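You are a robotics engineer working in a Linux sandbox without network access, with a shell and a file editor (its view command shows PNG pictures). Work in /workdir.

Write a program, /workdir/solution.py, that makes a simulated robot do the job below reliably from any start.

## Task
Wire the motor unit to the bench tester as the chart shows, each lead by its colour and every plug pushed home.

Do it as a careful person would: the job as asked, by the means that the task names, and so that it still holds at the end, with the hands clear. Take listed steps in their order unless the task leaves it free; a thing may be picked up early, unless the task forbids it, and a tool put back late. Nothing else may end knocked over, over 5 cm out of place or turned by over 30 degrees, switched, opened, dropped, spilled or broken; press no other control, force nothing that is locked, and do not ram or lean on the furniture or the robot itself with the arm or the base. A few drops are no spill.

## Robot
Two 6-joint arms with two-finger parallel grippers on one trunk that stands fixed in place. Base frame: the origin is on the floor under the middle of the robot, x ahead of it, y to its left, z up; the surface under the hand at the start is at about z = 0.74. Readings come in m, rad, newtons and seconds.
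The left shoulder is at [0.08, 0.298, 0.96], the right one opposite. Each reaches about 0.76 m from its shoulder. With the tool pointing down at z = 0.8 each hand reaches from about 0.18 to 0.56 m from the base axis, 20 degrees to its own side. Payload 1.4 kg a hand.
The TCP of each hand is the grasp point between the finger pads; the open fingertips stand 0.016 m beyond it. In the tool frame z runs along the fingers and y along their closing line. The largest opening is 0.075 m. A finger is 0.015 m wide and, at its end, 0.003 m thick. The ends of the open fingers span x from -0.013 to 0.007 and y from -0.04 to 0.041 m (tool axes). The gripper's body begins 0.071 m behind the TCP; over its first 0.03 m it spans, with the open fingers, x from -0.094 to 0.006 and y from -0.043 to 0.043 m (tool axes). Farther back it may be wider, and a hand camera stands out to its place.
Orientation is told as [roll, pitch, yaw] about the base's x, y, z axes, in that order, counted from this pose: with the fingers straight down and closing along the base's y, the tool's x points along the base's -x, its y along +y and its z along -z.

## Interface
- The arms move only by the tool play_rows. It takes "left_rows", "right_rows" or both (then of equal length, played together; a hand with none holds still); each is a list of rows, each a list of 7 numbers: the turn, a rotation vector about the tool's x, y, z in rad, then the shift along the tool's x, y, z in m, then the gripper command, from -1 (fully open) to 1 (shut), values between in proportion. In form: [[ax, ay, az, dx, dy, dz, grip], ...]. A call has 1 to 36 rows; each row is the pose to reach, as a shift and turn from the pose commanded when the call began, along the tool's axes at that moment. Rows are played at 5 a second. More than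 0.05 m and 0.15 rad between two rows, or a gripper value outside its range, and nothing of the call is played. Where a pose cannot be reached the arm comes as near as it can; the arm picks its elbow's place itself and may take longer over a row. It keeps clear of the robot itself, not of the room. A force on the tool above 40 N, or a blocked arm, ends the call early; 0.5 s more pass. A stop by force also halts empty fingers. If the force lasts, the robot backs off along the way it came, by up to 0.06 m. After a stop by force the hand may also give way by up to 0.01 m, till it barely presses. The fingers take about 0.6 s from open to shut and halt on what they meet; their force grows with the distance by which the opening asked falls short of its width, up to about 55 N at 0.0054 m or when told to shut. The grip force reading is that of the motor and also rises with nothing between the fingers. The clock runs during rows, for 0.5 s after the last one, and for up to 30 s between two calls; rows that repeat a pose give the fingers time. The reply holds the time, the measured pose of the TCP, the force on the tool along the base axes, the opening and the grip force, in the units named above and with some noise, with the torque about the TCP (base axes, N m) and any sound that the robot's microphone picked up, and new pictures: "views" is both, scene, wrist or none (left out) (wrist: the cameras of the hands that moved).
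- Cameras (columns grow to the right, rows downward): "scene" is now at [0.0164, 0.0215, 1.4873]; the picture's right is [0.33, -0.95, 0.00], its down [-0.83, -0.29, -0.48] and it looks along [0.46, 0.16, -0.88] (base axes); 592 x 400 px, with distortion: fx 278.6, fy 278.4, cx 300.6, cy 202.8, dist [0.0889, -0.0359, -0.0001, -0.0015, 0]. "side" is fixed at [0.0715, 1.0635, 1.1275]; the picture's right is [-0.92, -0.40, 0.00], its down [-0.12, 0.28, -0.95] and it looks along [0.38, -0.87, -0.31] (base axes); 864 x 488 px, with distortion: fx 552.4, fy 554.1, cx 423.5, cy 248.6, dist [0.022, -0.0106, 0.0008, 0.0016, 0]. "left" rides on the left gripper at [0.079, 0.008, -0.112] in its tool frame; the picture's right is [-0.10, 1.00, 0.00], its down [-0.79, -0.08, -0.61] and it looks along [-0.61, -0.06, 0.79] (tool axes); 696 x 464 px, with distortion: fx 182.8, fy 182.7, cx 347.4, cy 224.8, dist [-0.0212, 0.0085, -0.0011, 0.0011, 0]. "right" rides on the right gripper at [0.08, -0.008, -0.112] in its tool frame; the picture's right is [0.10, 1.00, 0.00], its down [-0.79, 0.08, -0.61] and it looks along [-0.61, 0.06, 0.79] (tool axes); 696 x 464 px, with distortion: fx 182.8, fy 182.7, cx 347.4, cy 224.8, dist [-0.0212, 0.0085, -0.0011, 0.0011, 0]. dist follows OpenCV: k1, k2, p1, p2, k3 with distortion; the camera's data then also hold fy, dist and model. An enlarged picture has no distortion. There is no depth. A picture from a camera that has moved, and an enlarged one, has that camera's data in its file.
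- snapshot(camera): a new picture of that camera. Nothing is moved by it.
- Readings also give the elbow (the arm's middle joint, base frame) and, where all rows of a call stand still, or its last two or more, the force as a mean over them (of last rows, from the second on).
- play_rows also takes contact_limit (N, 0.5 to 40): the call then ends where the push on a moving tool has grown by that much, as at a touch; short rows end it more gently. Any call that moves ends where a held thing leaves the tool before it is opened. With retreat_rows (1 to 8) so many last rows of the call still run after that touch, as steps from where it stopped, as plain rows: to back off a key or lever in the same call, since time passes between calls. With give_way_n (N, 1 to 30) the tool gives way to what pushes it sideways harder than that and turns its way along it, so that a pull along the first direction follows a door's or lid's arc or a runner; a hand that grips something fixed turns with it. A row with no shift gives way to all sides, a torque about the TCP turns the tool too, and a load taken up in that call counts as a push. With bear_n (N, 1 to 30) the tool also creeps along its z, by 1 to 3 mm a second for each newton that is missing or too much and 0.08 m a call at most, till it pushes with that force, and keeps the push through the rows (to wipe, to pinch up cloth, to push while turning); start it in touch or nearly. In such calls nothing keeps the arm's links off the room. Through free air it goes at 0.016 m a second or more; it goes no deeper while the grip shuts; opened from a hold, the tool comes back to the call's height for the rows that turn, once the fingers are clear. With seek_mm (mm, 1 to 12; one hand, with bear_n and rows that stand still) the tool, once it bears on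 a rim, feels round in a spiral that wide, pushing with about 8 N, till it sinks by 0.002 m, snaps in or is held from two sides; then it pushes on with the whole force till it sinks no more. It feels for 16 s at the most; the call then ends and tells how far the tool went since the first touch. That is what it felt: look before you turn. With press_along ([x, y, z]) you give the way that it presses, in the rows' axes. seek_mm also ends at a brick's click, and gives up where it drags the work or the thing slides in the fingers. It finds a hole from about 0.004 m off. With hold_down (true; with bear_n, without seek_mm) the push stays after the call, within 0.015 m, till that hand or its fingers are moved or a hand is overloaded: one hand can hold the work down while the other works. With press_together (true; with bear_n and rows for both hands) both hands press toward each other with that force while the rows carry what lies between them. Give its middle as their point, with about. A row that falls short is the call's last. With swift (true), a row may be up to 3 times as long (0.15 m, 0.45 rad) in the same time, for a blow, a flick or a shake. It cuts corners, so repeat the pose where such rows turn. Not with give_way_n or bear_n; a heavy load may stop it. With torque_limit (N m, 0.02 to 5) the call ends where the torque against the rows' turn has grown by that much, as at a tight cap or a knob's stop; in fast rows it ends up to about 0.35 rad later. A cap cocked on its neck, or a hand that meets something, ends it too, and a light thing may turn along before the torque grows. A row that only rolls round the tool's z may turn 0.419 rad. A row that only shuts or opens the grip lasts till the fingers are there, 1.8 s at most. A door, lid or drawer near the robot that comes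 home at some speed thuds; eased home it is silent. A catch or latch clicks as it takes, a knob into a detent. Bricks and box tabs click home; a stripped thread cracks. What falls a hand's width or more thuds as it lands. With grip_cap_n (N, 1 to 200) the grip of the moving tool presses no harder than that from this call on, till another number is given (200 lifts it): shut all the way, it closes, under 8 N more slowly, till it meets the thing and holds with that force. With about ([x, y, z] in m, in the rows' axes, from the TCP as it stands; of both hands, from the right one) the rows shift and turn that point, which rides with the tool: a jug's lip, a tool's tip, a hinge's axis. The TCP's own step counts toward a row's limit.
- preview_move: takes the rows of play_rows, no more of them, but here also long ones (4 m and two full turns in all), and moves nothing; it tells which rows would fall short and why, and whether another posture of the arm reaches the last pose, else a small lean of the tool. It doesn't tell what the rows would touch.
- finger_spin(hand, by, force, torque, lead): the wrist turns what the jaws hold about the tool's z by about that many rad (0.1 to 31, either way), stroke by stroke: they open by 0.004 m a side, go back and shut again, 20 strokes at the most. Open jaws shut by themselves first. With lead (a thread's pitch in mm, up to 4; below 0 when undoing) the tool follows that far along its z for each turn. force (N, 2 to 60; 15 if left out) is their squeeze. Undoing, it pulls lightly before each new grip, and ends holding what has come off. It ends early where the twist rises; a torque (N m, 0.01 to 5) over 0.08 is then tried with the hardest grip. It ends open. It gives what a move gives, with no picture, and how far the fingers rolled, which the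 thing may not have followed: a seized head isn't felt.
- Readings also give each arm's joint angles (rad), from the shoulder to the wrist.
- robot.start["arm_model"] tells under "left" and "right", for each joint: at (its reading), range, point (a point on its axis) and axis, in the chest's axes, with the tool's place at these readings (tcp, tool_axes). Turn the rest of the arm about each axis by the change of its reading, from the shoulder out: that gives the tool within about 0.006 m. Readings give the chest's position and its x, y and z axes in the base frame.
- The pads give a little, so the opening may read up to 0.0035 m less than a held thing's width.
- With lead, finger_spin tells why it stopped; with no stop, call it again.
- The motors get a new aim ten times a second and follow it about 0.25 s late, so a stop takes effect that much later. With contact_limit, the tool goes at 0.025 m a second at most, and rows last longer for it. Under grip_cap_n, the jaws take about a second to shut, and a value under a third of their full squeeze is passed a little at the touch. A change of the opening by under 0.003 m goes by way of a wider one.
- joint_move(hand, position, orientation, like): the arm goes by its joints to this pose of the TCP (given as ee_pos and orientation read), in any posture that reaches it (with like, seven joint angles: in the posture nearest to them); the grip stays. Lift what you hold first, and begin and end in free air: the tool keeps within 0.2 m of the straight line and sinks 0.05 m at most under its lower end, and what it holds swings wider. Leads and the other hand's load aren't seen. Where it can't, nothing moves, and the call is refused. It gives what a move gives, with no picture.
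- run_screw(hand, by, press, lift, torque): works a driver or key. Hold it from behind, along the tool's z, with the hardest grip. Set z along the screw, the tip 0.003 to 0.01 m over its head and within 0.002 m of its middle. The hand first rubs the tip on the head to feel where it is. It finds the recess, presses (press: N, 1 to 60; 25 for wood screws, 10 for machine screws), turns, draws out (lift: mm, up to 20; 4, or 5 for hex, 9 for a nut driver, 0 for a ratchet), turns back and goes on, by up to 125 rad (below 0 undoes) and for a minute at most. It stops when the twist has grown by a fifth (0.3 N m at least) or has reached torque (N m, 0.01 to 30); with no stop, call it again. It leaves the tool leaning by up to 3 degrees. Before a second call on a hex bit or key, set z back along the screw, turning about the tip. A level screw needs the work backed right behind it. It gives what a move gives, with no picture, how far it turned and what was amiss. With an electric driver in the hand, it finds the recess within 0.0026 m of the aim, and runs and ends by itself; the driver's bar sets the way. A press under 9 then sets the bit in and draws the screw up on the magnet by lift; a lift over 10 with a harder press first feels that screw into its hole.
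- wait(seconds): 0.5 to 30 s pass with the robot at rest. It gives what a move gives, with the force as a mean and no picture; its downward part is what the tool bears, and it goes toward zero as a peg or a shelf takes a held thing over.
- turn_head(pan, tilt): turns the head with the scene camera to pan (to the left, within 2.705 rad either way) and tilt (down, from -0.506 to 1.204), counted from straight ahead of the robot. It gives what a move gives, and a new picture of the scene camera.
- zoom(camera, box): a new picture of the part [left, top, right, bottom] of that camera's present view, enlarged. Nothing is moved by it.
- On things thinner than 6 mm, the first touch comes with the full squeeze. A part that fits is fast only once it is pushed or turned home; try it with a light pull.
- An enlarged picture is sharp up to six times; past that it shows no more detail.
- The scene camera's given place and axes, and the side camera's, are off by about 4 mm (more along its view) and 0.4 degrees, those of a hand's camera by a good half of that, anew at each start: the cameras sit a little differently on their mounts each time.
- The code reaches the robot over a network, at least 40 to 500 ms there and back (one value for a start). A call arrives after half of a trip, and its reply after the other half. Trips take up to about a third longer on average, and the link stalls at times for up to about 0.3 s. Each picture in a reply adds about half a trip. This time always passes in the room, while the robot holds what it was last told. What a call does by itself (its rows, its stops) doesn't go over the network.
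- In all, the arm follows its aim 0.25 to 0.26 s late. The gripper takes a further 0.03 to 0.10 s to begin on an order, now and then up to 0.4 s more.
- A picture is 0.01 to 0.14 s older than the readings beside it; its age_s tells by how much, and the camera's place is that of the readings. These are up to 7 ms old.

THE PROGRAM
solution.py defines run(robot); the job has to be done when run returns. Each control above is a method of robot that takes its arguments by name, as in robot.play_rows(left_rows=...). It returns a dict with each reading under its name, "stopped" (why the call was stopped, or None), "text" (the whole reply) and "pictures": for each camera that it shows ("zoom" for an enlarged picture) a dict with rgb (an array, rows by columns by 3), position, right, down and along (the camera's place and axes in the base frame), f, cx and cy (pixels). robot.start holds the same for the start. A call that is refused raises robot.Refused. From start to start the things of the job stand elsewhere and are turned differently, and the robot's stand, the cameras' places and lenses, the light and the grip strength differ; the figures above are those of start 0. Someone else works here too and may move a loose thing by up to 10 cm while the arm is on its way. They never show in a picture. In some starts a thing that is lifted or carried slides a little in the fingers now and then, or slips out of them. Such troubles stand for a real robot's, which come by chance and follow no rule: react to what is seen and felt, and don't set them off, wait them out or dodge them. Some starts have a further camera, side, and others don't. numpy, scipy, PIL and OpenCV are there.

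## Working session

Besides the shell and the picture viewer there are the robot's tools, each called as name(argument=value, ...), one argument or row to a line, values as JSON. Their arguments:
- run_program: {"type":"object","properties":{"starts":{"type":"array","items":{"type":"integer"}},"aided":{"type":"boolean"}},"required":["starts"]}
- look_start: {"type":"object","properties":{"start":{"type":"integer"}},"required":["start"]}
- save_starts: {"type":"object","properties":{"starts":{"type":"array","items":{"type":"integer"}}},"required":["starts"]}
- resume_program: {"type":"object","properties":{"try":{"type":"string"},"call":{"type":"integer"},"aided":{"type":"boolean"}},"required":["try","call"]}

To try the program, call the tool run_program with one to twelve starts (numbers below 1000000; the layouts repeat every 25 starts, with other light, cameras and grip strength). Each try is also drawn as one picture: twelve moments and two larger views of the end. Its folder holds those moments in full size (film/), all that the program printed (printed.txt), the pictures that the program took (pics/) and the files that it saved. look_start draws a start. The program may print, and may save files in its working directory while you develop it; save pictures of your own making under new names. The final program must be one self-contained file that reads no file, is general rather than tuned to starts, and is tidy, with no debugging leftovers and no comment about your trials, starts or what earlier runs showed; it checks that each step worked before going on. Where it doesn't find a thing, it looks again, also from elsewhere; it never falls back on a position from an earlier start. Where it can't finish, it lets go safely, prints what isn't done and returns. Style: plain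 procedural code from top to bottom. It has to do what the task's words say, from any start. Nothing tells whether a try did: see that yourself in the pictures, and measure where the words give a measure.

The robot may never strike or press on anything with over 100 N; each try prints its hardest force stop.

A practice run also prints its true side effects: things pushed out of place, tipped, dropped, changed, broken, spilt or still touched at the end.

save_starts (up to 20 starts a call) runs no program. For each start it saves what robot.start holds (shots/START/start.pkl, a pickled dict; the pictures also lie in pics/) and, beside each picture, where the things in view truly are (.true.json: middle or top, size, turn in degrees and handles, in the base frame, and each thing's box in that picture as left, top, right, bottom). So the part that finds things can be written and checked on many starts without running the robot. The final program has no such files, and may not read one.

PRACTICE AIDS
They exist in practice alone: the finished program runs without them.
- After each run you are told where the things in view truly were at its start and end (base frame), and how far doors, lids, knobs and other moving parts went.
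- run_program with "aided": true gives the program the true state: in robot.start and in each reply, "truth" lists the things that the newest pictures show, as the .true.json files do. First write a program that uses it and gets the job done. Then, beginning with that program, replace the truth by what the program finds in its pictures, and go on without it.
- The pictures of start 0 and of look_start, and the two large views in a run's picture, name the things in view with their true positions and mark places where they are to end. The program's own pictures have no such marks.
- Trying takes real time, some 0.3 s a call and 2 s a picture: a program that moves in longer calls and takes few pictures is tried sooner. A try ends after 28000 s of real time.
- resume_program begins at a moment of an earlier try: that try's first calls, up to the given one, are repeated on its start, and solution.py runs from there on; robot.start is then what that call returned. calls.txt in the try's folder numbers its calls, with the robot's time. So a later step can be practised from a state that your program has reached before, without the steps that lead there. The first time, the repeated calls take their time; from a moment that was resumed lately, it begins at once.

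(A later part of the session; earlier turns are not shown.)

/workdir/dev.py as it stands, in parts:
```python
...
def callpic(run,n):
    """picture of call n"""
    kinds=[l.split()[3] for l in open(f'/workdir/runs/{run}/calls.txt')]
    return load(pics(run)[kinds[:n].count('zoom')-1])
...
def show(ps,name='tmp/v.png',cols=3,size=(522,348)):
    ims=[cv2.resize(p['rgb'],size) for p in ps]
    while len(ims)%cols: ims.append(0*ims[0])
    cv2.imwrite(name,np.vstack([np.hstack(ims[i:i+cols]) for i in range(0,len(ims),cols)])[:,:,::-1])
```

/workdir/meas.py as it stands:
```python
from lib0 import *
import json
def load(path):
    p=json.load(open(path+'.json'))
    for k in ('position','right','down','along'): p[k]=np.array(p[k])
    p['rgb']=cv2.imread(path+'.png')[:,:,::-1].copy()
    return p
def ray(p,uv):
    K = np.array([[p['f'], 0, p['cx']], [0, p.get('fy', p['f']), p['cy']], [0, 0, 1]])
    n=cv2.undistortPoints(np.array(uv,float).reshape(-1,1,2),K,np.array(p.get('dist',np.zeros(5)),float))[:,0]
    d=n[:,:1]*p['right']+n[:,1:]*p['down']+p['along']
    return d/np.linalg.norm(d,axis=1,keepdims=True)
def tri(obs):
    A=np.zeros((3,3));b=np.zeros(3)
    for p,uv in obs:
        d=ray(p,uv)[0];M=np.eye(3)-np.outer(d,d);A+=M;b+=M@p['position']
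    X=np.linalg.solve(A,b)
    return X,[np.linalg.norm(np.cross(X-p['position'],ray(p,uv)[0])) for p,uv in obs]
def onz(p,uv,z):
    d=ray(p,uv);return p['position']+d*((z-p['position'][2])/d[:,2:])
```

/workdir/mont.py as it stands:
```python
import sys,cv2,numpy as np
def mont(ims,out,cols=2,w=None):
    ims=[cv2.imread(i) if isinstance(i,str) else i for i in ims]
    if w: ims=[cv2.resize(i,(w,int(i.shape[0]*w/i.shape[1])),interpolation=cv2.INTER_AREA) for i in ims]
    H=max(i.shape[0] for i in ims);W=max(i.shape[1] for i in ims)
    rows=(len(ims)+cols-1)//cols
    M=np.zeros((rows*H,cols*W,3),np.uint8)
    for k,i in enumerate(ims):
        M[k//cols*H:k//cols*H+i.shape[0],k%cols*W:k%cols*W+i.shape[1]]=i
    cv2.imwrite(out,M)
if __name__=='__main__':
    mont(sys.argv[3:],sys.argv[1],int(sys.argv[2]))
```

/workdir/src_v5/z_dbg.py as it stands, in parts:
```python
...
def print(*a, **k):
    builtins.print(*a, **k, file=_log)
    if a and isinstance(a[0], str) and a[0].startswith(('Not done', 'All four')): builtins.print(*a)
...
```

run_program(
  starts=[2019,2020,2021,2022,2023,2024,2000,2001,2002,2003,2004,2005],
)

```text
start 2019: the program ran to its end; ended at 636 s after 326 calls; force stops 0; side effects: none; picture: runs/031_start2019/film.png
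truly, at the start (base frame, m): red lead middle [0.404, 0.17, 0.743]; red plug middle [0.433, 0.543, 0.747], turned -28.0 degrees; red plug middle [0.433, -0.203, 0.747], turned -152.0 degrees; blue lead middle [0.289, 0.183, 0.743]; blue plug middle [0.327, 0.556, 0.747], turned -29.0 degrees; blue plug middle [0.309, -0.191, 0.747], turned -153.0 degrees; yellow lead middle [0.45, 0.17, 0.743]; yellow plug middle [0.479, 0.543, 0.747], turned -28.0 degrees; yellow plug middle [0.479, -0.203, 0.747], turned -152.0 degrees; green lead middle [0.358, 0.17, 0.743]; green plug middle [0.387, 0.543, 0.747], turned -28.0 degrees; green plug middle [0.387, -0.203, 0.747], turned -152.0 degrees
truly, at the end (base frame, m): red lead middle [0.39, 0.186, 0.754]; red plug middle [0.502, 0.482, 0.782], turned -90.0 degrees; red plug middle [0.502, -0.094, 0.782], turned -90.0 degrees; blue lead middle [0.34, 0.193, 0.754]; blue plug middle [0.501, 0.434, 0.782], turned -90.0 degrees; blue plug middle [0.502, 0.002, 0.782], turned -90.0 degrees; yellow lead middle [0.38, 0.118, 0.754]; yellow plug middle [0.502, 0.386, 0.782], turned -90.0 degrees; yellow plug middle [0.502, -0.142, 0.782], turned -90.0 degrees; green lead middle [0.33, 0.172, 0.753]; green plug middle [0.501, 0.338, 0.782], turned -90.0 degrees; green plug middle [0.502, -0.046, 0.782], turned -89.0 degrees; outlet guard middle [0.355, 0.77, 0.77], turned -90.0 degrees
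All four leads are wired as the chart shows.

start 2020: the program ran to its end; ended at 379 s after 258 calls; force stops 0; side effects: none; picture: runs/031_start2020/film.png
truly, at the start (base frame, m): red lead middle [0.354, 0.22, 0.743]; red plug middle [0.383, 0.593, 0.747], turned -28.0 degrees; red plug middle [0.383, -0.153, 0.747], turned -152.0 degrees; blue lead middle [0.248, 0.223, 0.743]; blue plug middle [0.268, 0.597, 0.747], turned -27.0 degrees; blue plug middle [0.287, -0.15, 0.747], turned -151.0 degrees; yellow lead middle [0.4, 0.22, 0.743]; yellow plug middle [0.429, 0.593, 0.747], turned -28.0 degrees; yellow plug middle [0.429, -0.153, 0.747], turned -152.0 degrees; green lead middle [0.308, 0.22, 0.743]; green plug middle [0.337, 0.593, 0.747], turned -28.0 degrees; green plug middle [0.337, -0.153, 0.747], turned -152.0 degrees; outlet guard middle [0.305, 0.82, 0.77], turned -90.0 degrees; new impeller middle [0.43, 0.79, 0.752], turned -80.0 degrees
truly, at the end (base frame, m): red lead middle [0.339, 0.239, 0.754]; red plug middle [0.452, 0.532, 0.782], turned -90.0 degrees; red plug middle [0.452, -0.044, 0.782], turned -90.0 degrees; blue lead middle [0.291, 0.243, 0.754]; blue plug middle [0.452, 0.484, 0.782], turned -90.0 degrees; blue plug middle [0.452, 0.052, 0.782], turned -90.0 degrees; yellow lead middle [0.326, 0.17, 0.753]; yellow plug middle [0.452, 0.436, 0.782], turned -90.0 degrees; yellow plug middle [0.452, -0.092, 0.782], turned -91.0 degrees; green lead middle [0.281, 0.224, 0.754]; green plug middle [0.451, 0.389, 0.782], turned -92.0 degrees; green plug middle [0.452, 0.004, 0.782], turned -90.0 degrees; outlet guard middle [0.305, 0.82, 0.77], turned -90.0 degrees
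All four leads are wired as the chart shows.

start 2021: the program ran to its end; ended at 368 s after 243 calls; force stops 0; side effects: none; picture: runs/031_start2021/film.png
truly, at the start (base frame, m): red lead middle [0.391, 0.287, 0.743]; red plug middle [0.479, 0.648, 0.747], turned -36.0 degrees; red plug middle [0.353, -0.081, 0.747], turned -161.0 degrees; blue lead middle [0.246, 0.169, 0.743]; blue plug middle [0.273, 0.543, 0.747], turned -28.0 degrees; blue plug middle [0.277, -0.204, 0.747], turned -152.0 degrees; yellow lead middle [0.402, 0.152, 0.743]; yellow plug middle [0.397, 0.525, 0.747], turned -23.0 degrees; yellow plug middle [0.457, -0.216, 0.747], turned -147.0 degrees; green lead middle [0.317, 0.205, 0.743]; green plug middle [0.33, 0.579, 0.747], turned -26.0 degrees; green plug middle [0.363, -0.166, 0.747], turned -150.0 degrees
truly, at the end (base frame, m): red lead middle [0.34, 0.256, 0.753]; red plug middle [0.451, 0.532, 0.782], turned -92.0 degrees; red plug middle [0.452, -0.044, 0.782], turned -90.0 degrees; blue lead middle [0.293, 0.241, 0.754]; blue plug middle [0.451, 0.484, 0.781], turned -91.0 degrees; blue plug middle [0.452, 0.052, 0.782], turned -89.0 degrees; yellow lead middle [0.336, 0.16, 0.753]; yellow plug middle [0.452, 0.436, 0.782], turned -90.0 degrees; yellow plug middle [0.452, -0.092, 0.782], turned -90.0 degrees; green lead middle [0.275, 0.198, 0.753]; green plug middle [0.452, 0.388, 0.782], turned -90.0 degrees; green plug middle [0.452, 0.004, 0.782], turned -90.0 degrees; outlet guard middle [0.305, 0.82, 0.77], turned -90.0 degrees
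All four leads are wired as the chart shows.

start 2022: the program ran to its end; ended at 393 s after 240 calls; force stops 0; side effects: none; picture: runs/031_start2022/film.png
truly, at the start (base frame, m): red lead middle [0.354, 0.07, 0.743]; red plug middle [0.383, 0.443, 0.747], turned -28.0 degrees; red plug middle [0.383, -0.303, 0.747], turned -152.0 degrees; blue lead middle [0.235, 0.078, 0.743]; blue plug middle [0.256, 0.452, 0.747], turned -27.0 degrees; blue plug middle [0.273, -0.294, 0.747], turned -151.0 degrees; yellow lead middle [0.414, 0.011, 0.743]; yellow plug middle [0.417, 0.386, 0.747], turned -24.0 degrees; yellow plug middle [0.469, -0.359, 0.747], turned -148.0 degrees; green lead middle [0.297, 0.072, 0.743]; green plug middle [0.322, 0.446, 0.747], turned -27.0 degrees; green plug middle [0.331, -0.301, 0.747], turned -151.0 degrees
truly, at the end (base frame, m): red lead middle [0.343, 0.087, 0.753]; red plug middle [0.452, 0.382, 0.782], turned -91.0 degrees; red plug middle [0.452, -0.194, 0.782], turned -90.0 degrees; blue lead middle [0.292, 0.092, 0.755]; blue plug middle [0.452, 0.334, 0.782], turned -90.0 degrees; blue plug middle [0.452, -0.098, 0.782], turned -90.0 degrees; yellow lead middle [0.333, 0.014, 0.753]; yellow plug middle [0.452, 0.286, 0.782], turned -91.0 degrees; yellow plug middle [0.452, -0.243, 0.782], turned -89.0 degrees; green lead middle [0.278, 0.055, 0.753]; green plug middle [0.452, 0.238, 0.782], turned -90.0 degrees; green plug middle [0.452, -0.146, 0.782], turned -90.0 degrees; outlet guard middle [0.305, 0.67, 0.77], turned -90.0 degrees; new impeller middle [0.43, 0.64, 0.752], turned -80.0 degrees
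All four leads are wired as the chart shows.

start 2023: the program ran to its end; ended at 402 s after 271 calls; force stops 0; side effects: none; picture: runs/031_start2023/film.png
truly, at the start (base frame, m): red lead middle [0.354, 0.17, 0.743]; red plug middle [0.383, 0.543, 0.747], turned -28.0 degrees; red plug middle [0.383, -0.203, 0.747], turned -152.0 degrees; blue lead middle [0.245, 0.153, 0.743]; blue plug middle [0.269, 0.526, 0.747], turned -27.0 degrees; blue plug middle [0.279, -0.22, 0.747], turned -151.0 degrees; yellow lead middle [0.4, 0.17, 0.743]; yellow plug middle [0.429, 0.543, 0.747], turned -28.0 degrees; yellow plug middle [0.429, -0.203, 0.747], turned -152.0 degrees; green lead middle [0.308, 0.17, 0.743]; green plug middle [0.337, 0.543, 0.747], turned -28.0 degrees; green plug middle [0.337, -0.203, 0.747], turned -152.0 degrees
truly, at the end (base frame, m): red lead middle [0.332, 0.191, 0.753]; red plug middle [0.452, 0.482, 0.782], turned -90.0 degrees; red plug middle [0.452, -0.094, 0.782], turned -90.0 degrees; blue lead middle [0.287, 0.202, 0.755]; blue plug middle [0.452, 0.434, 0.782], turned -89.0 degrees; blue plug middle [0.452, 0.002, 0.782], turned -90.0 degrees; yellow lead middle [0.334, 0.117, 0.753]; yellow plug middle [0.452, 0.386, 0.782], turned -90.0 degrees; yellow plug middle [0.452, -0.142, 0.782], turned -90.0 degrees; green lead middle [0.283, 0.158, 0.753]; green plug middle [0.451, 0.338, 0.782], turned -91.0 degrees; green plug middle [0.452, -0.046, 0.782], turned -89.0 degrees; outlet guard middle [0.305, 0.77, 0.77], turned -90.0 degrees; new impeller middle [0.43, 0.74, 0.752], turned -80.0 degrees
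All four leads are wired as the chart shows.

start 2024: the program ran to its end; ended at 386 s after 230 calls; force stops 0; side effects: none; picture: runs/031_start2024/film.png
truly, at the start (base frame, m): red lead middle [0.404, 0.12, 0.743]; red plug middle [0.433, 0.493, 0.747], turned -28.0 degrees; red plug middle [0.433, -0.253, 0.747], turned -152.0 degrees; blue lead middle [0.296, 0.113, 0.743]; blue plug middle [0.327, 0.486, 0.747], turned -28.0 degrees; blue plug middle [0.324, -0.26, 0.747], turned -152.0 degrees; yellow lead middle [0.45, 0.12, 0.743]; yellow plug middle [0.479, 0.493, 0.747], turned -28.0 degrees; yellow plug middle [0.479, -0.253, 0.747], turned -152.0 degrees; green lead middle [0.358, 0.12, 0.743]; green plug middle [0.387, 0.493, 0.747], turned -28.0 degrees; green plug middle [0.387, -0.253, 0.747], turned -152.0 degrees
truly, at the end (base frame, m): red lead middle [0.389, 0.136, 0.753]; red plug middle [0.502, 0.432, 0.782], turned -90.0 degrees; red plug middle [0.502, -0.144, 0.782], turned -90.0 degrees; blue lead middle [0.341, 0.143, 0.755]; blue plug middle [0.502, 0.384, 0.782], turned -90.0 degrees; blue plug middle [0.502, -0.048, 0.782], turned -90.0 degrees; yellow lead middle [0.379, 0.066, 0.753]; yellow plug middle [0.502, 0.336, 0.782], turned -91.0 degrees; yellow plug middle [0.502, -0.192, 0.782], turned -90.0 degrees; green lead middle [0.329, 0.108, 0.753]; green plug middle [0.502, 0.288, 0.782], turned -91.0 degrees; green plug middle [0.502, -0.096, 0.782], turned -90.0 degrees; outlet guard middle [0.355, 0.72, 0.77], turned -90.0 degrees
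All four leads are wired as the chart shows.

start 2000: the program ran to its end; ended at 478 s after 234 calls; force stops 0; side effects: none; picture: runs/031_start2000/film.png
truly, at the start (base frame, m): red lead middle [0.404, 0.22, 0.743]; red plug middle [0.433, 0.593, 0.747], turned -28.0 degrees; red plug middle [0.433, -0.153, 0.747], turned -152.0 degrees; blue lead middle [0.304, 0.255, 0.743]; blue plug middle [0.341, 0.627, 0.747], turned -29.0 degrees; blue plug middle [0.325, -0.119, 0.747], turned -152.0 degrees; yellow lead middle [0.45, 0.22, 0.743]; yellow plug middle [0.479, 0.593, 0.747], turned -28.0 degrees; yellow plug middle [0.479, -0.153, 0.747], turned -152.0 degrees; green lead middle [0.324, 0.19, 0.743]; green plug middle [0.372, 0.562, 0.747], turned -31.0 degrees; green plug middle [0.336, -0.184, 0.747], turned -155.0 degrees
truly, at the end (base frame, m): red lead middle [0.391, 0.238, 0.754]; red plug middle [0.502, 0.532, 0.782], turned -90.0 degrees; red plug middle [0.502, -0.044, 0.782], turned -90.0 degrees; blue lead middle [0.342, 0.241, 0.754]; blue plug middle [0.502, 0.484, 0.782], turned -90.0 degrees; blue plug middle [0.502, 0.052, 0.782], turned -91.0 degrees; yellow lead middle [0.378, 0.166, 0.753]; yellow plug middle [0.502, 0.436, 0.782], turned -90.0 degrees; yellow plug middle [0.502, -0.092, 0.782], turned -89.0 degrees; green lead middle [0.324, 0.191, 0.752]; green plug middle [0.502, 0.388, 0.782], turned -90.0 degrees; green plug middle [0.501, 0.004, 0.782], turned -90.0 degrees; outlet guard middle [0.355, 0.82, 0.77], turned -90.0 degrees
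All four leads are wired as the chart shows.

start 2001: the program ran to its end; ended at 345 s after 217 calls; force stops 0; side effects: none; picture: runs/031_start2001/film.png
truly, at the start (base frame, m): red lead middle [0.404, 0.12, 0.743]; red plug middle [0.433, 0.493, 0.747], turned -28.0 degrees; red plug middle [0.433, -0.253, 0.747], turned -152.0 degrees; blue lead middle [0.336, 0.192, 0.743]; blue plug middle [0.416, 0.558, 0.747], turned -34.0 degrees; blue plug middle [0.307, -0.181, 0.747], turned -160.0 degrees; yellow lead middle [0.445, 0.054, 0.743]; yellow plug middle [0.45, 0.428, 0.747], turned -24.0 degrees; yellow plug middle [0.498, -0.317, 0.747], turned -148.0 degrees; green lead middle [0.291, 0.054, 0.743]; green plug middle [0.334, 0.411, 0.747], turned -42.0 degrees; green plug middle [0.316, -0.315, 0.747], turned -155.0 degrees
truly, at the end (base frame, m): red lead middle [0.388, 0.143, 0.752]; red plug middle [0.502, 0.432, 0.782], turned -90.0 degrees; red plug middle [0.502, -0.144, 0.782], turned -90.0 degrees; blue lead middle [0.338, 0.165, 0.753]; blue plug middle [0.501, 0.384, 0.783], turned -90.0 degrees; blue plug middle [0.502, -0.048, 0.782], turned -90.0 degrees; yellow lead middle [0.379, 0.087, 0.753]; yellow plug middle [0.502, 0.336, 0.782], turned -91.0 degrees; yellow plug middle [0.502, -0.192, 0.782], turned -90.0 degrees; green lead middle [0.357, 0.078, 0.754]; green plug middle [0.502, 0.288, 0.782], turned -91.0 degrees; green plug middle [0.502, -0.096, 0.782], turned -90.0 degrees; outlet guard middle [0.355, 0.72, 0.77], turned -90.0 degrees
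All four leads are wired as the chart shows.

start 2002: the program ran to its end; ended at 404 s after 256 calls; force stops 0; side effects: none; picture: runs/031_start2002/film.png
truly, at the start (base frame, m): red lead middle [0.354, 0.17, 0.743]; red plug middle [0.383, 0.543, 0.747], turned -28.0 degrees; red plug middle [0.383, -0.203, 0.747], turned -152.0 degrees; blue lead middle [0.218, 0.189, 0.743]; blue plug middle [0.25, 0.563, 0.747], turned -28.0 degrees; blue plug middle [0.245, -0.184, 0.747], turned -152.0 degrees; yellow lead middle [0.4, 0.17, 0.743]; yellow plug middle [0.429, 0.543, 0.747], turned -28.0 degrees; yellow plug middle [0.429, -0.203, 0.747], turned -152.0 degrees; green lead middle [0.277, 0.155, 0.743]; green plug middle [0.306, 0.529, 0.747], turned -28.0 degrees; green plug middle [0.308, -0.218, 0.747], turned -152.0 degrees; wiring chart middle [0.727, 0.145, 0.891], turned -88.0 degrees
truly, at the end (base frame, m): red lead middle [0.342, 0.188, 0.754]; red plug middle [0.452, 0.482, 0.782], turned -90.0 degrees; red plug middle [0.452, -0.094, 0.782], turned -90.0 degrees; blue lead middle [0.292, 0.191, 0.754]; blue plug middle [0.452, 0.434, 0.782], turned -91.0 degrees; blue plug middle [0.452, 0.002, 0.782], turned -90.0 degrees; yellow lead middle [0.329, 0.118, 0.753]; yellow plug middle [0.452, 0.386, 0.782], turned -90.0 degrees; yellow plug middle [0.452, -0.142, 0.782], turned -89.0 degrees; green lead middle [0.275, 0.146, 0.753]; green plug middle [0.452, 0.338, 0.782], turned -90.0 degrees; green plug middle [0.452, -0.046, 0.782], turned -90.0 degrees; outlet guard middle [0.305, 0.77, 0.77], turned -90.0 degrees; new impeller middle [0.43, 0.74, 0.752], turned -80.0 degrees
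All four leads are wired as the chart shows.

start 2003: the program ran to its end; ended at 384 s after 234 calls; force stops 0; side effects: none; picture: runs/031_start2003/film.png
truly, at the start (base frame, m): red lead middle [0.404, 0.07, 0.743]; red plug middle [0.433, 0.443, 0.747], turned -28.0 degrees; red plug middle [0.433, -0.303, 0.747], turned -152.0 degrees; blue lead middle [0.321, 0.142, 0.743]; blue plug middle [0.383, 0.511, 0.747], turned -33.0 degrees; blue plug middle [0.329, -0.229, 0.747], turned -151.0 degrees; yellow lead middle [0.45, 0.07, 0.743]; yellow plug middle [0.479, 0.443, 0.747], turned -28.0 degrees; yellow plug middle [0.479, -0.303, 0.747], turned -152.0 degrees; green lead middle [0.333, 0.045, 0.744]; green plug middle [0.358, 0.411, 0.747], turned -33.0 degrees; green plug middle [0.345, -0.323, 0.747], turned -151.0 degrees
truly, at the end (base frame, m): red lead middle [0.39, 0.087, 0.753]; red plug middle [0.502, 0.382, 0.782], turned -89.0 degrees; red plug middle [0.502, -0.194, 0.782], turned -90.0 degrees; blue lead middle [0.337, 0.1, 0.755]; blue plug middle [0.502, 0.334, 0.782], turned -90.0 degrees; blue plug middle [0.501, -0.098, 0.782], turned -89.0 degrees; yellow lead middle [0.378, 0.024, 0.753]; yellow plug middle [0.502, 0.286, 0.782], turned -90.0 degrees; yellow plug middle [0.501, -0.242, 0.782], turned -91.0 degrees; green lead middle [0.33, 0.052, 0.755]; green plug middle [0.502, 0.238, 0.782], turned -91.0 degrees; green plug middle [0.501, -0.146, 0.782], turned -89.0 degrees; outlet guard middle [0.355, 0.67, 0.77], turned -90.0 degrees
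All four leads are wired as the chart shows.

start 2004: the program ran to its end; ended at 357 s after 248 calls; force stops 0; side effects: none; picture: runs/031_start2004/film.png
truly, at the start (base frame, m): red lead middle [0.349, 0.103, 0.743]; red plug middle [0.345, 0.478, 0.747], turned -22.0 degrees; red plug middle [0.411, -0.266, 0.747], turned -147.0 degrees; blue lead middle [0.241, 0.143, 0.743]; blue plug middle [0.273, 0.516, 0.747], turned -28.0 degrees; blue plug middle [0.267, -0.231, 0.747], turned -152.0 degrees; yellow lead middle [0.387, 0.199, 0.743]; yellow plug middle [0.433, 0.571, 0.747], turned -31.0 degrees; yellow plug middle [0.399, -0.175, 0.747], turned -155.0 degrees; green lead middle [0.309, 0.213, 0.743]; green plug middle [0.368, 0.583, 0.747], turned -32.0 degrees; green plug middle [0.309, -0.161, 0.747], turned -156.0 degrees
truly, at the end (base frame, m): red lead middle [0.327, 0.189, 0.756]; red plug middle [0.452, 0.482, 0.782], turned -90.0 degrees; red plug middle [0.452, -0.094, 0.782], turned -90.0 degrees; blue lead middle [0.285, 0.202, 0.754]; blue plug middle [0.452, 0.434, 0.782], turned -90.0 degrees; blue plug middle [0.452, 0.002, 0.782], turned -89.0 degrees; yellow lead middle [0.354, 0.137, 0.753]; yellow plug middle [0.452, 0.386, 0.782], turned -90.0 degrees; yellow plug middle [0.452, -0.142, 0.782], turned -89.0 degrees; green lead middle [0.304, 0.181, 0.755]; green plug middle [0.452, 0.338, 0.782], turned -90.0 degrees; green plug middle [0.452, -0.046, 0.782], turned -90.0 degrees; outlet guard middle [0.305, 0.77, 0.77], turned -90.0 degrees; new impeller middle [0.43, 0.74, 0.752], turned -80.0 degrees
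All four leads are wired as the chart shows.

start 2005: the program ran to its end; ended at 446 s after 234 calls; force stops 0; side effects: none; picture: runs/031_start2005/film.png
truly, at the start (base frame, m): red lead middle [0.454, 0.02, 0.743]; red plug middle [0.483, 0.393, 0.747], turned -28.0 degrees; red plug middle [0.483, -0.353, 0.747], turned -152.0 degrees; blue lead middle [0.352, -0.04, 0.743]; blue plug middle [0.36, 0.334, 0.747], turned -25.0 degrees; blue plug middle [0.401, -0.411, 0.747], turned -149.0 degrees; yellow lead middle [0.5, 0.02, 0.743]; yellow plug middle [0.529, 0.393, 0.747], turned -28.0 degrees; yellow plug middle [0.529, -0.354, 0.747], turned -152.0 degrees; green lead middle [0.394, 0.044, 0.743]; green plug middle [0.422, 0.417, 0.747], turned -28.0 degrees; green plug middle [0.424, -0.329, 0.747], turned -152.0 degrees; outlet guard middle [0.405, 0.62, 0.77], turned -90.0 degrees; new impeller middle [0.53, 0.59, 0.752], turned -80.0 degrees
truly, at the end (base frame, m): red lead middle [0.44, 0.039, 0.753]; red plug middle [0.552, 0.332, 0.782], turned -91.0 degrees; red plug middle [0.552, -0.244, 0.782], turned -90.0 degrees; blue lead middle [0.392, 0.042, 0.754]; blue plug middle [0.552, 0.284, 0.782], turned -90.0 degrees; blue plug middle [0.552, -0.148, 0.782], turned -91.0 degrees; yellow lead middle [0.432, -0.035, 0.753]; yellow plug middle [0.552, 0.236, 0.782], turned -91.0 degrees; yellow plug middle [0.552, -0.292, 0.782], turned -90.0 degrees; green lead middle [0.379, 0.009, 0.752]; green plug middle [0.552, 0.188, 0.782], turned -91.0 degrees; green plug middle [0.551, -0.196, 0.782], turned -90.0 degrees; outlet guard middle [0.405, 0.62, 0.77], turned -90.0 degrees
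All four leads are wired as the chart shows.
```

View /workdir/runs/031_start2019/film.png

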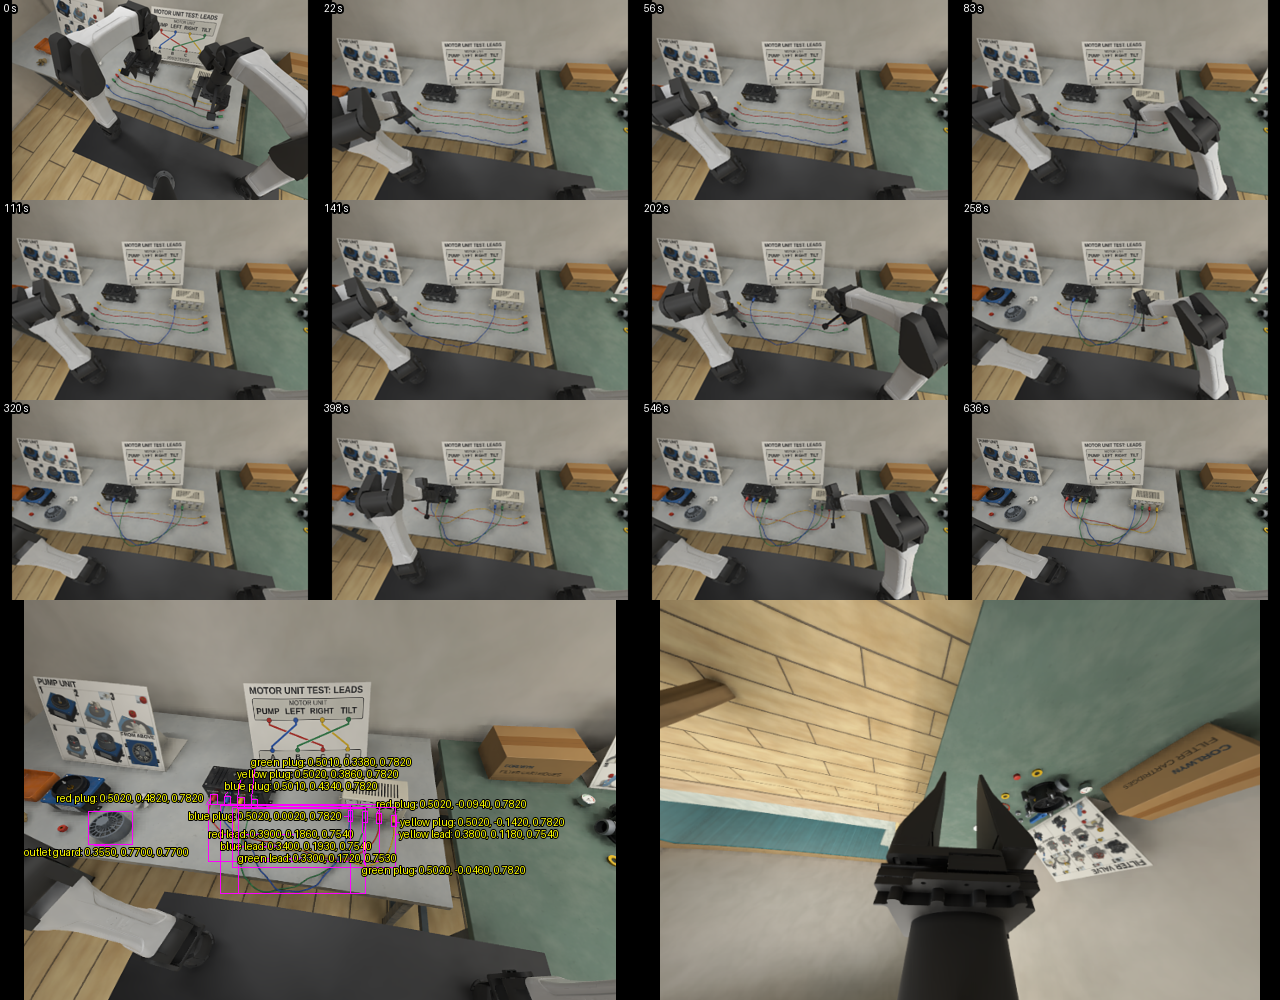

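```bash
cd /workdir && ls runs/031_start2019 && head -c 1500 runs/031_start2019/calls.txt; echo; for d in runs/031_start*; do echo $d snaps=$(grep -c -i snap $d/calls.txt) thud=$(grep -c -i thud $d/calls.txt) blocked=$(grep -c -i blocked $d/calls.txt) left=$(grep -c -i "left the" $d/calls.txt); done; cat dev.py | head -60
```

```text
calls.txt
film
film.png
pics
printed.txt
solution.py
1 3.7 s play_rows
2 8.5 s play_rows
3 10.0 s turn_head
4 10.6 s zoom
5 11.2 s zoom
6 11.8 s zoom
7 12.4 s zoom
8 13.1 s zoom
9 13.7 s zoom
10 14.4 s zoom
11 15.2 s zoom
12 16.0 s zoom
13 16.7 s zoom
14 17.5 s preview_move
15 20.0 s play_rows
16 21.9 s play_rows
17 22.3 s zoom
18 23.2 s preview_move
19 27.1 s play_rows
20 27.5 s zoom
21 32.2 s play_rows
22 32.5 s zoom
23 35.0 s play_rows
24 36.9 s play_rows
25 40.2 s play_rows
26 40.6 s zoom
27 41.4 s preview_move
28 43.9 s play_rows
29 45.7 s play_rows
30 46.2 s zoom
31 47.1 s preview_move
32 50.9 s play_rows
33 51.2 s zoom
34 55.7 s play_rows
35 56.1 s zoom
36 58.8 s play_rows
37 59.2 s zoom
38 61.1 s play_rows
39 61.5 s zoom
40 62.2 s preview_move
41 66.0 s play_rows
42 67.9 s play_rows
43 68.3 s zoom
44 69.2 s preview_move
45 72.4 s play_rows
46 72.8 s zoom
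47 76.0 s play_rows
48 76.4 s zoom
49 78.4 s play_rows
50 83.1 s play_rows
51 83.5 s zoom
52 86.1 s play_rows
53 86.4 s zoom
54 88.9 s play_rows
55 89.3 s zoom
56 94.7 s play_rows
57 95.1 s zoom
58 98.4 s play_rows
59 101.2 s play_rows
60 103.3 s play_rows
61 105.2 s play_rows
62 110.7 s play_rows
63 115.0 s play_rows
64 115.4 s zoom
65 117.4 s play_rows
66 121.2 s play_rows
67 123.8 s play_rows
68 125.5 s play_rows
69 127.4 s play_rows
70 130.9 s play_rows
71 131.2 s zoom
72 132.1 s preview_move
73 134.5 s play_rows
74 136.4 s play_rows
75 136.8 s zoom
76 137.7 s preview_move
77 141.4 s play_rows
78 141.8 s zoom
79 146.8 s play_rows
80 147.3 s zoom
81 149.2 s play_rows
runs/031_start2000 snaps=0 thud=0 blocked=0 left=0
runs/031_start2001 snaps=0 thud=0 blocked=0 left=0
runs/031_start2002 snaps=0 thud=0 blocked=0 left=0
runs/031_start2003 snaps=0 thud=0 blocked=0 left=0
runs/031_start2004 snaps=0 thud=0 blocked=0 left=0
runs/031_start2005 snaps=0 thud=0 blocked=0 left=0
runs/031_start2019 snaps=0 thud=0 blocked=0 left=0
runs/031_start2020 snaps=0 thud=0 blocked=0 left=0
runs/031_start2021 snaps=0 thud=0 blocked=0 left=0
runs/031_start2022 snaps=0 thud=0 blocked=0 left=0
runs/031_start2023 snaps=0 thud=0 blocked=0 left=0
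runs/031_start2024 snaps=0 thud=0 blocked=0 left=0
import pickle,json,glob,sys,time
DEBUG=True
for f in sorted(glob.glob('/workdir/src/[a-f]_*.py')): exec(open(f).read())
from meas import load
from mont import mont
np.set_printoptions(precision=4,suppress=True,linewidth=200)
def pics(run): return sorted(f[:-4] for f in glob.glob(f'/workdir/runs/{run}/pics/*_zoom.png'))
def callpic(run,n):
    """picture of call n"""
    kinds=[l.split()[3] for l in open(f'/workdir/runs/{run}/calls.txt')]
    return load(pics(run)[kinds[:n].count('zoom')-1])
def rpic(run,base,n):
    """picture of call n of a run resumed at call base"""
    kinds=[l.split()[3] for l in open(f'/workdir/runs/{run}/calls.txt')]
    return load(pics(run)[kinds[base:base+n].count('zoom')-1])
def show(ps,name='tmp/v.png',cols=3,size=(522,348)):
    ims=[cv2.resize(p['rgb'],size) for p in ps]
    while len(ims)%cols: ims.append(0*ims[0])
    cv2.imwrite(name,np.vstack([np.hstack(ims[i:i+cols]) for i in range(0,len(ims),cols)])[:,:,::-1])
```

```bash
cd /workdir && cat > tmp/s1.py <<'E'
exec(open('dev.py').read())
run='031_start2019'
kinds=[l.split() for l in open(f'runs/{run}/calls.txt')]
ns=[int(k[0]) for k in kinds if k[3]=='zoom' and 13<=int(k[0])<=100]
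ps=[]
for n in ns:
    p=callpic(run,n); p['rgb']=cv2.putText(np.ascontiguousarray(p['rgb']),str(n),(10,50),0,1.6,(255,0,255),4); ps.append(p)
show(ps,cols=6,size=(260,174))
print(ns)
E
python3 tmp/s1.py
```

```text
[13, 17, 20, 22, 26, 30, 33, 35, 37, 39, 43, 46, 48, 51, 53, 55, 57, 64, 71, 75, 78, 80, 83, 85, 87, 89, 95, 99]
```

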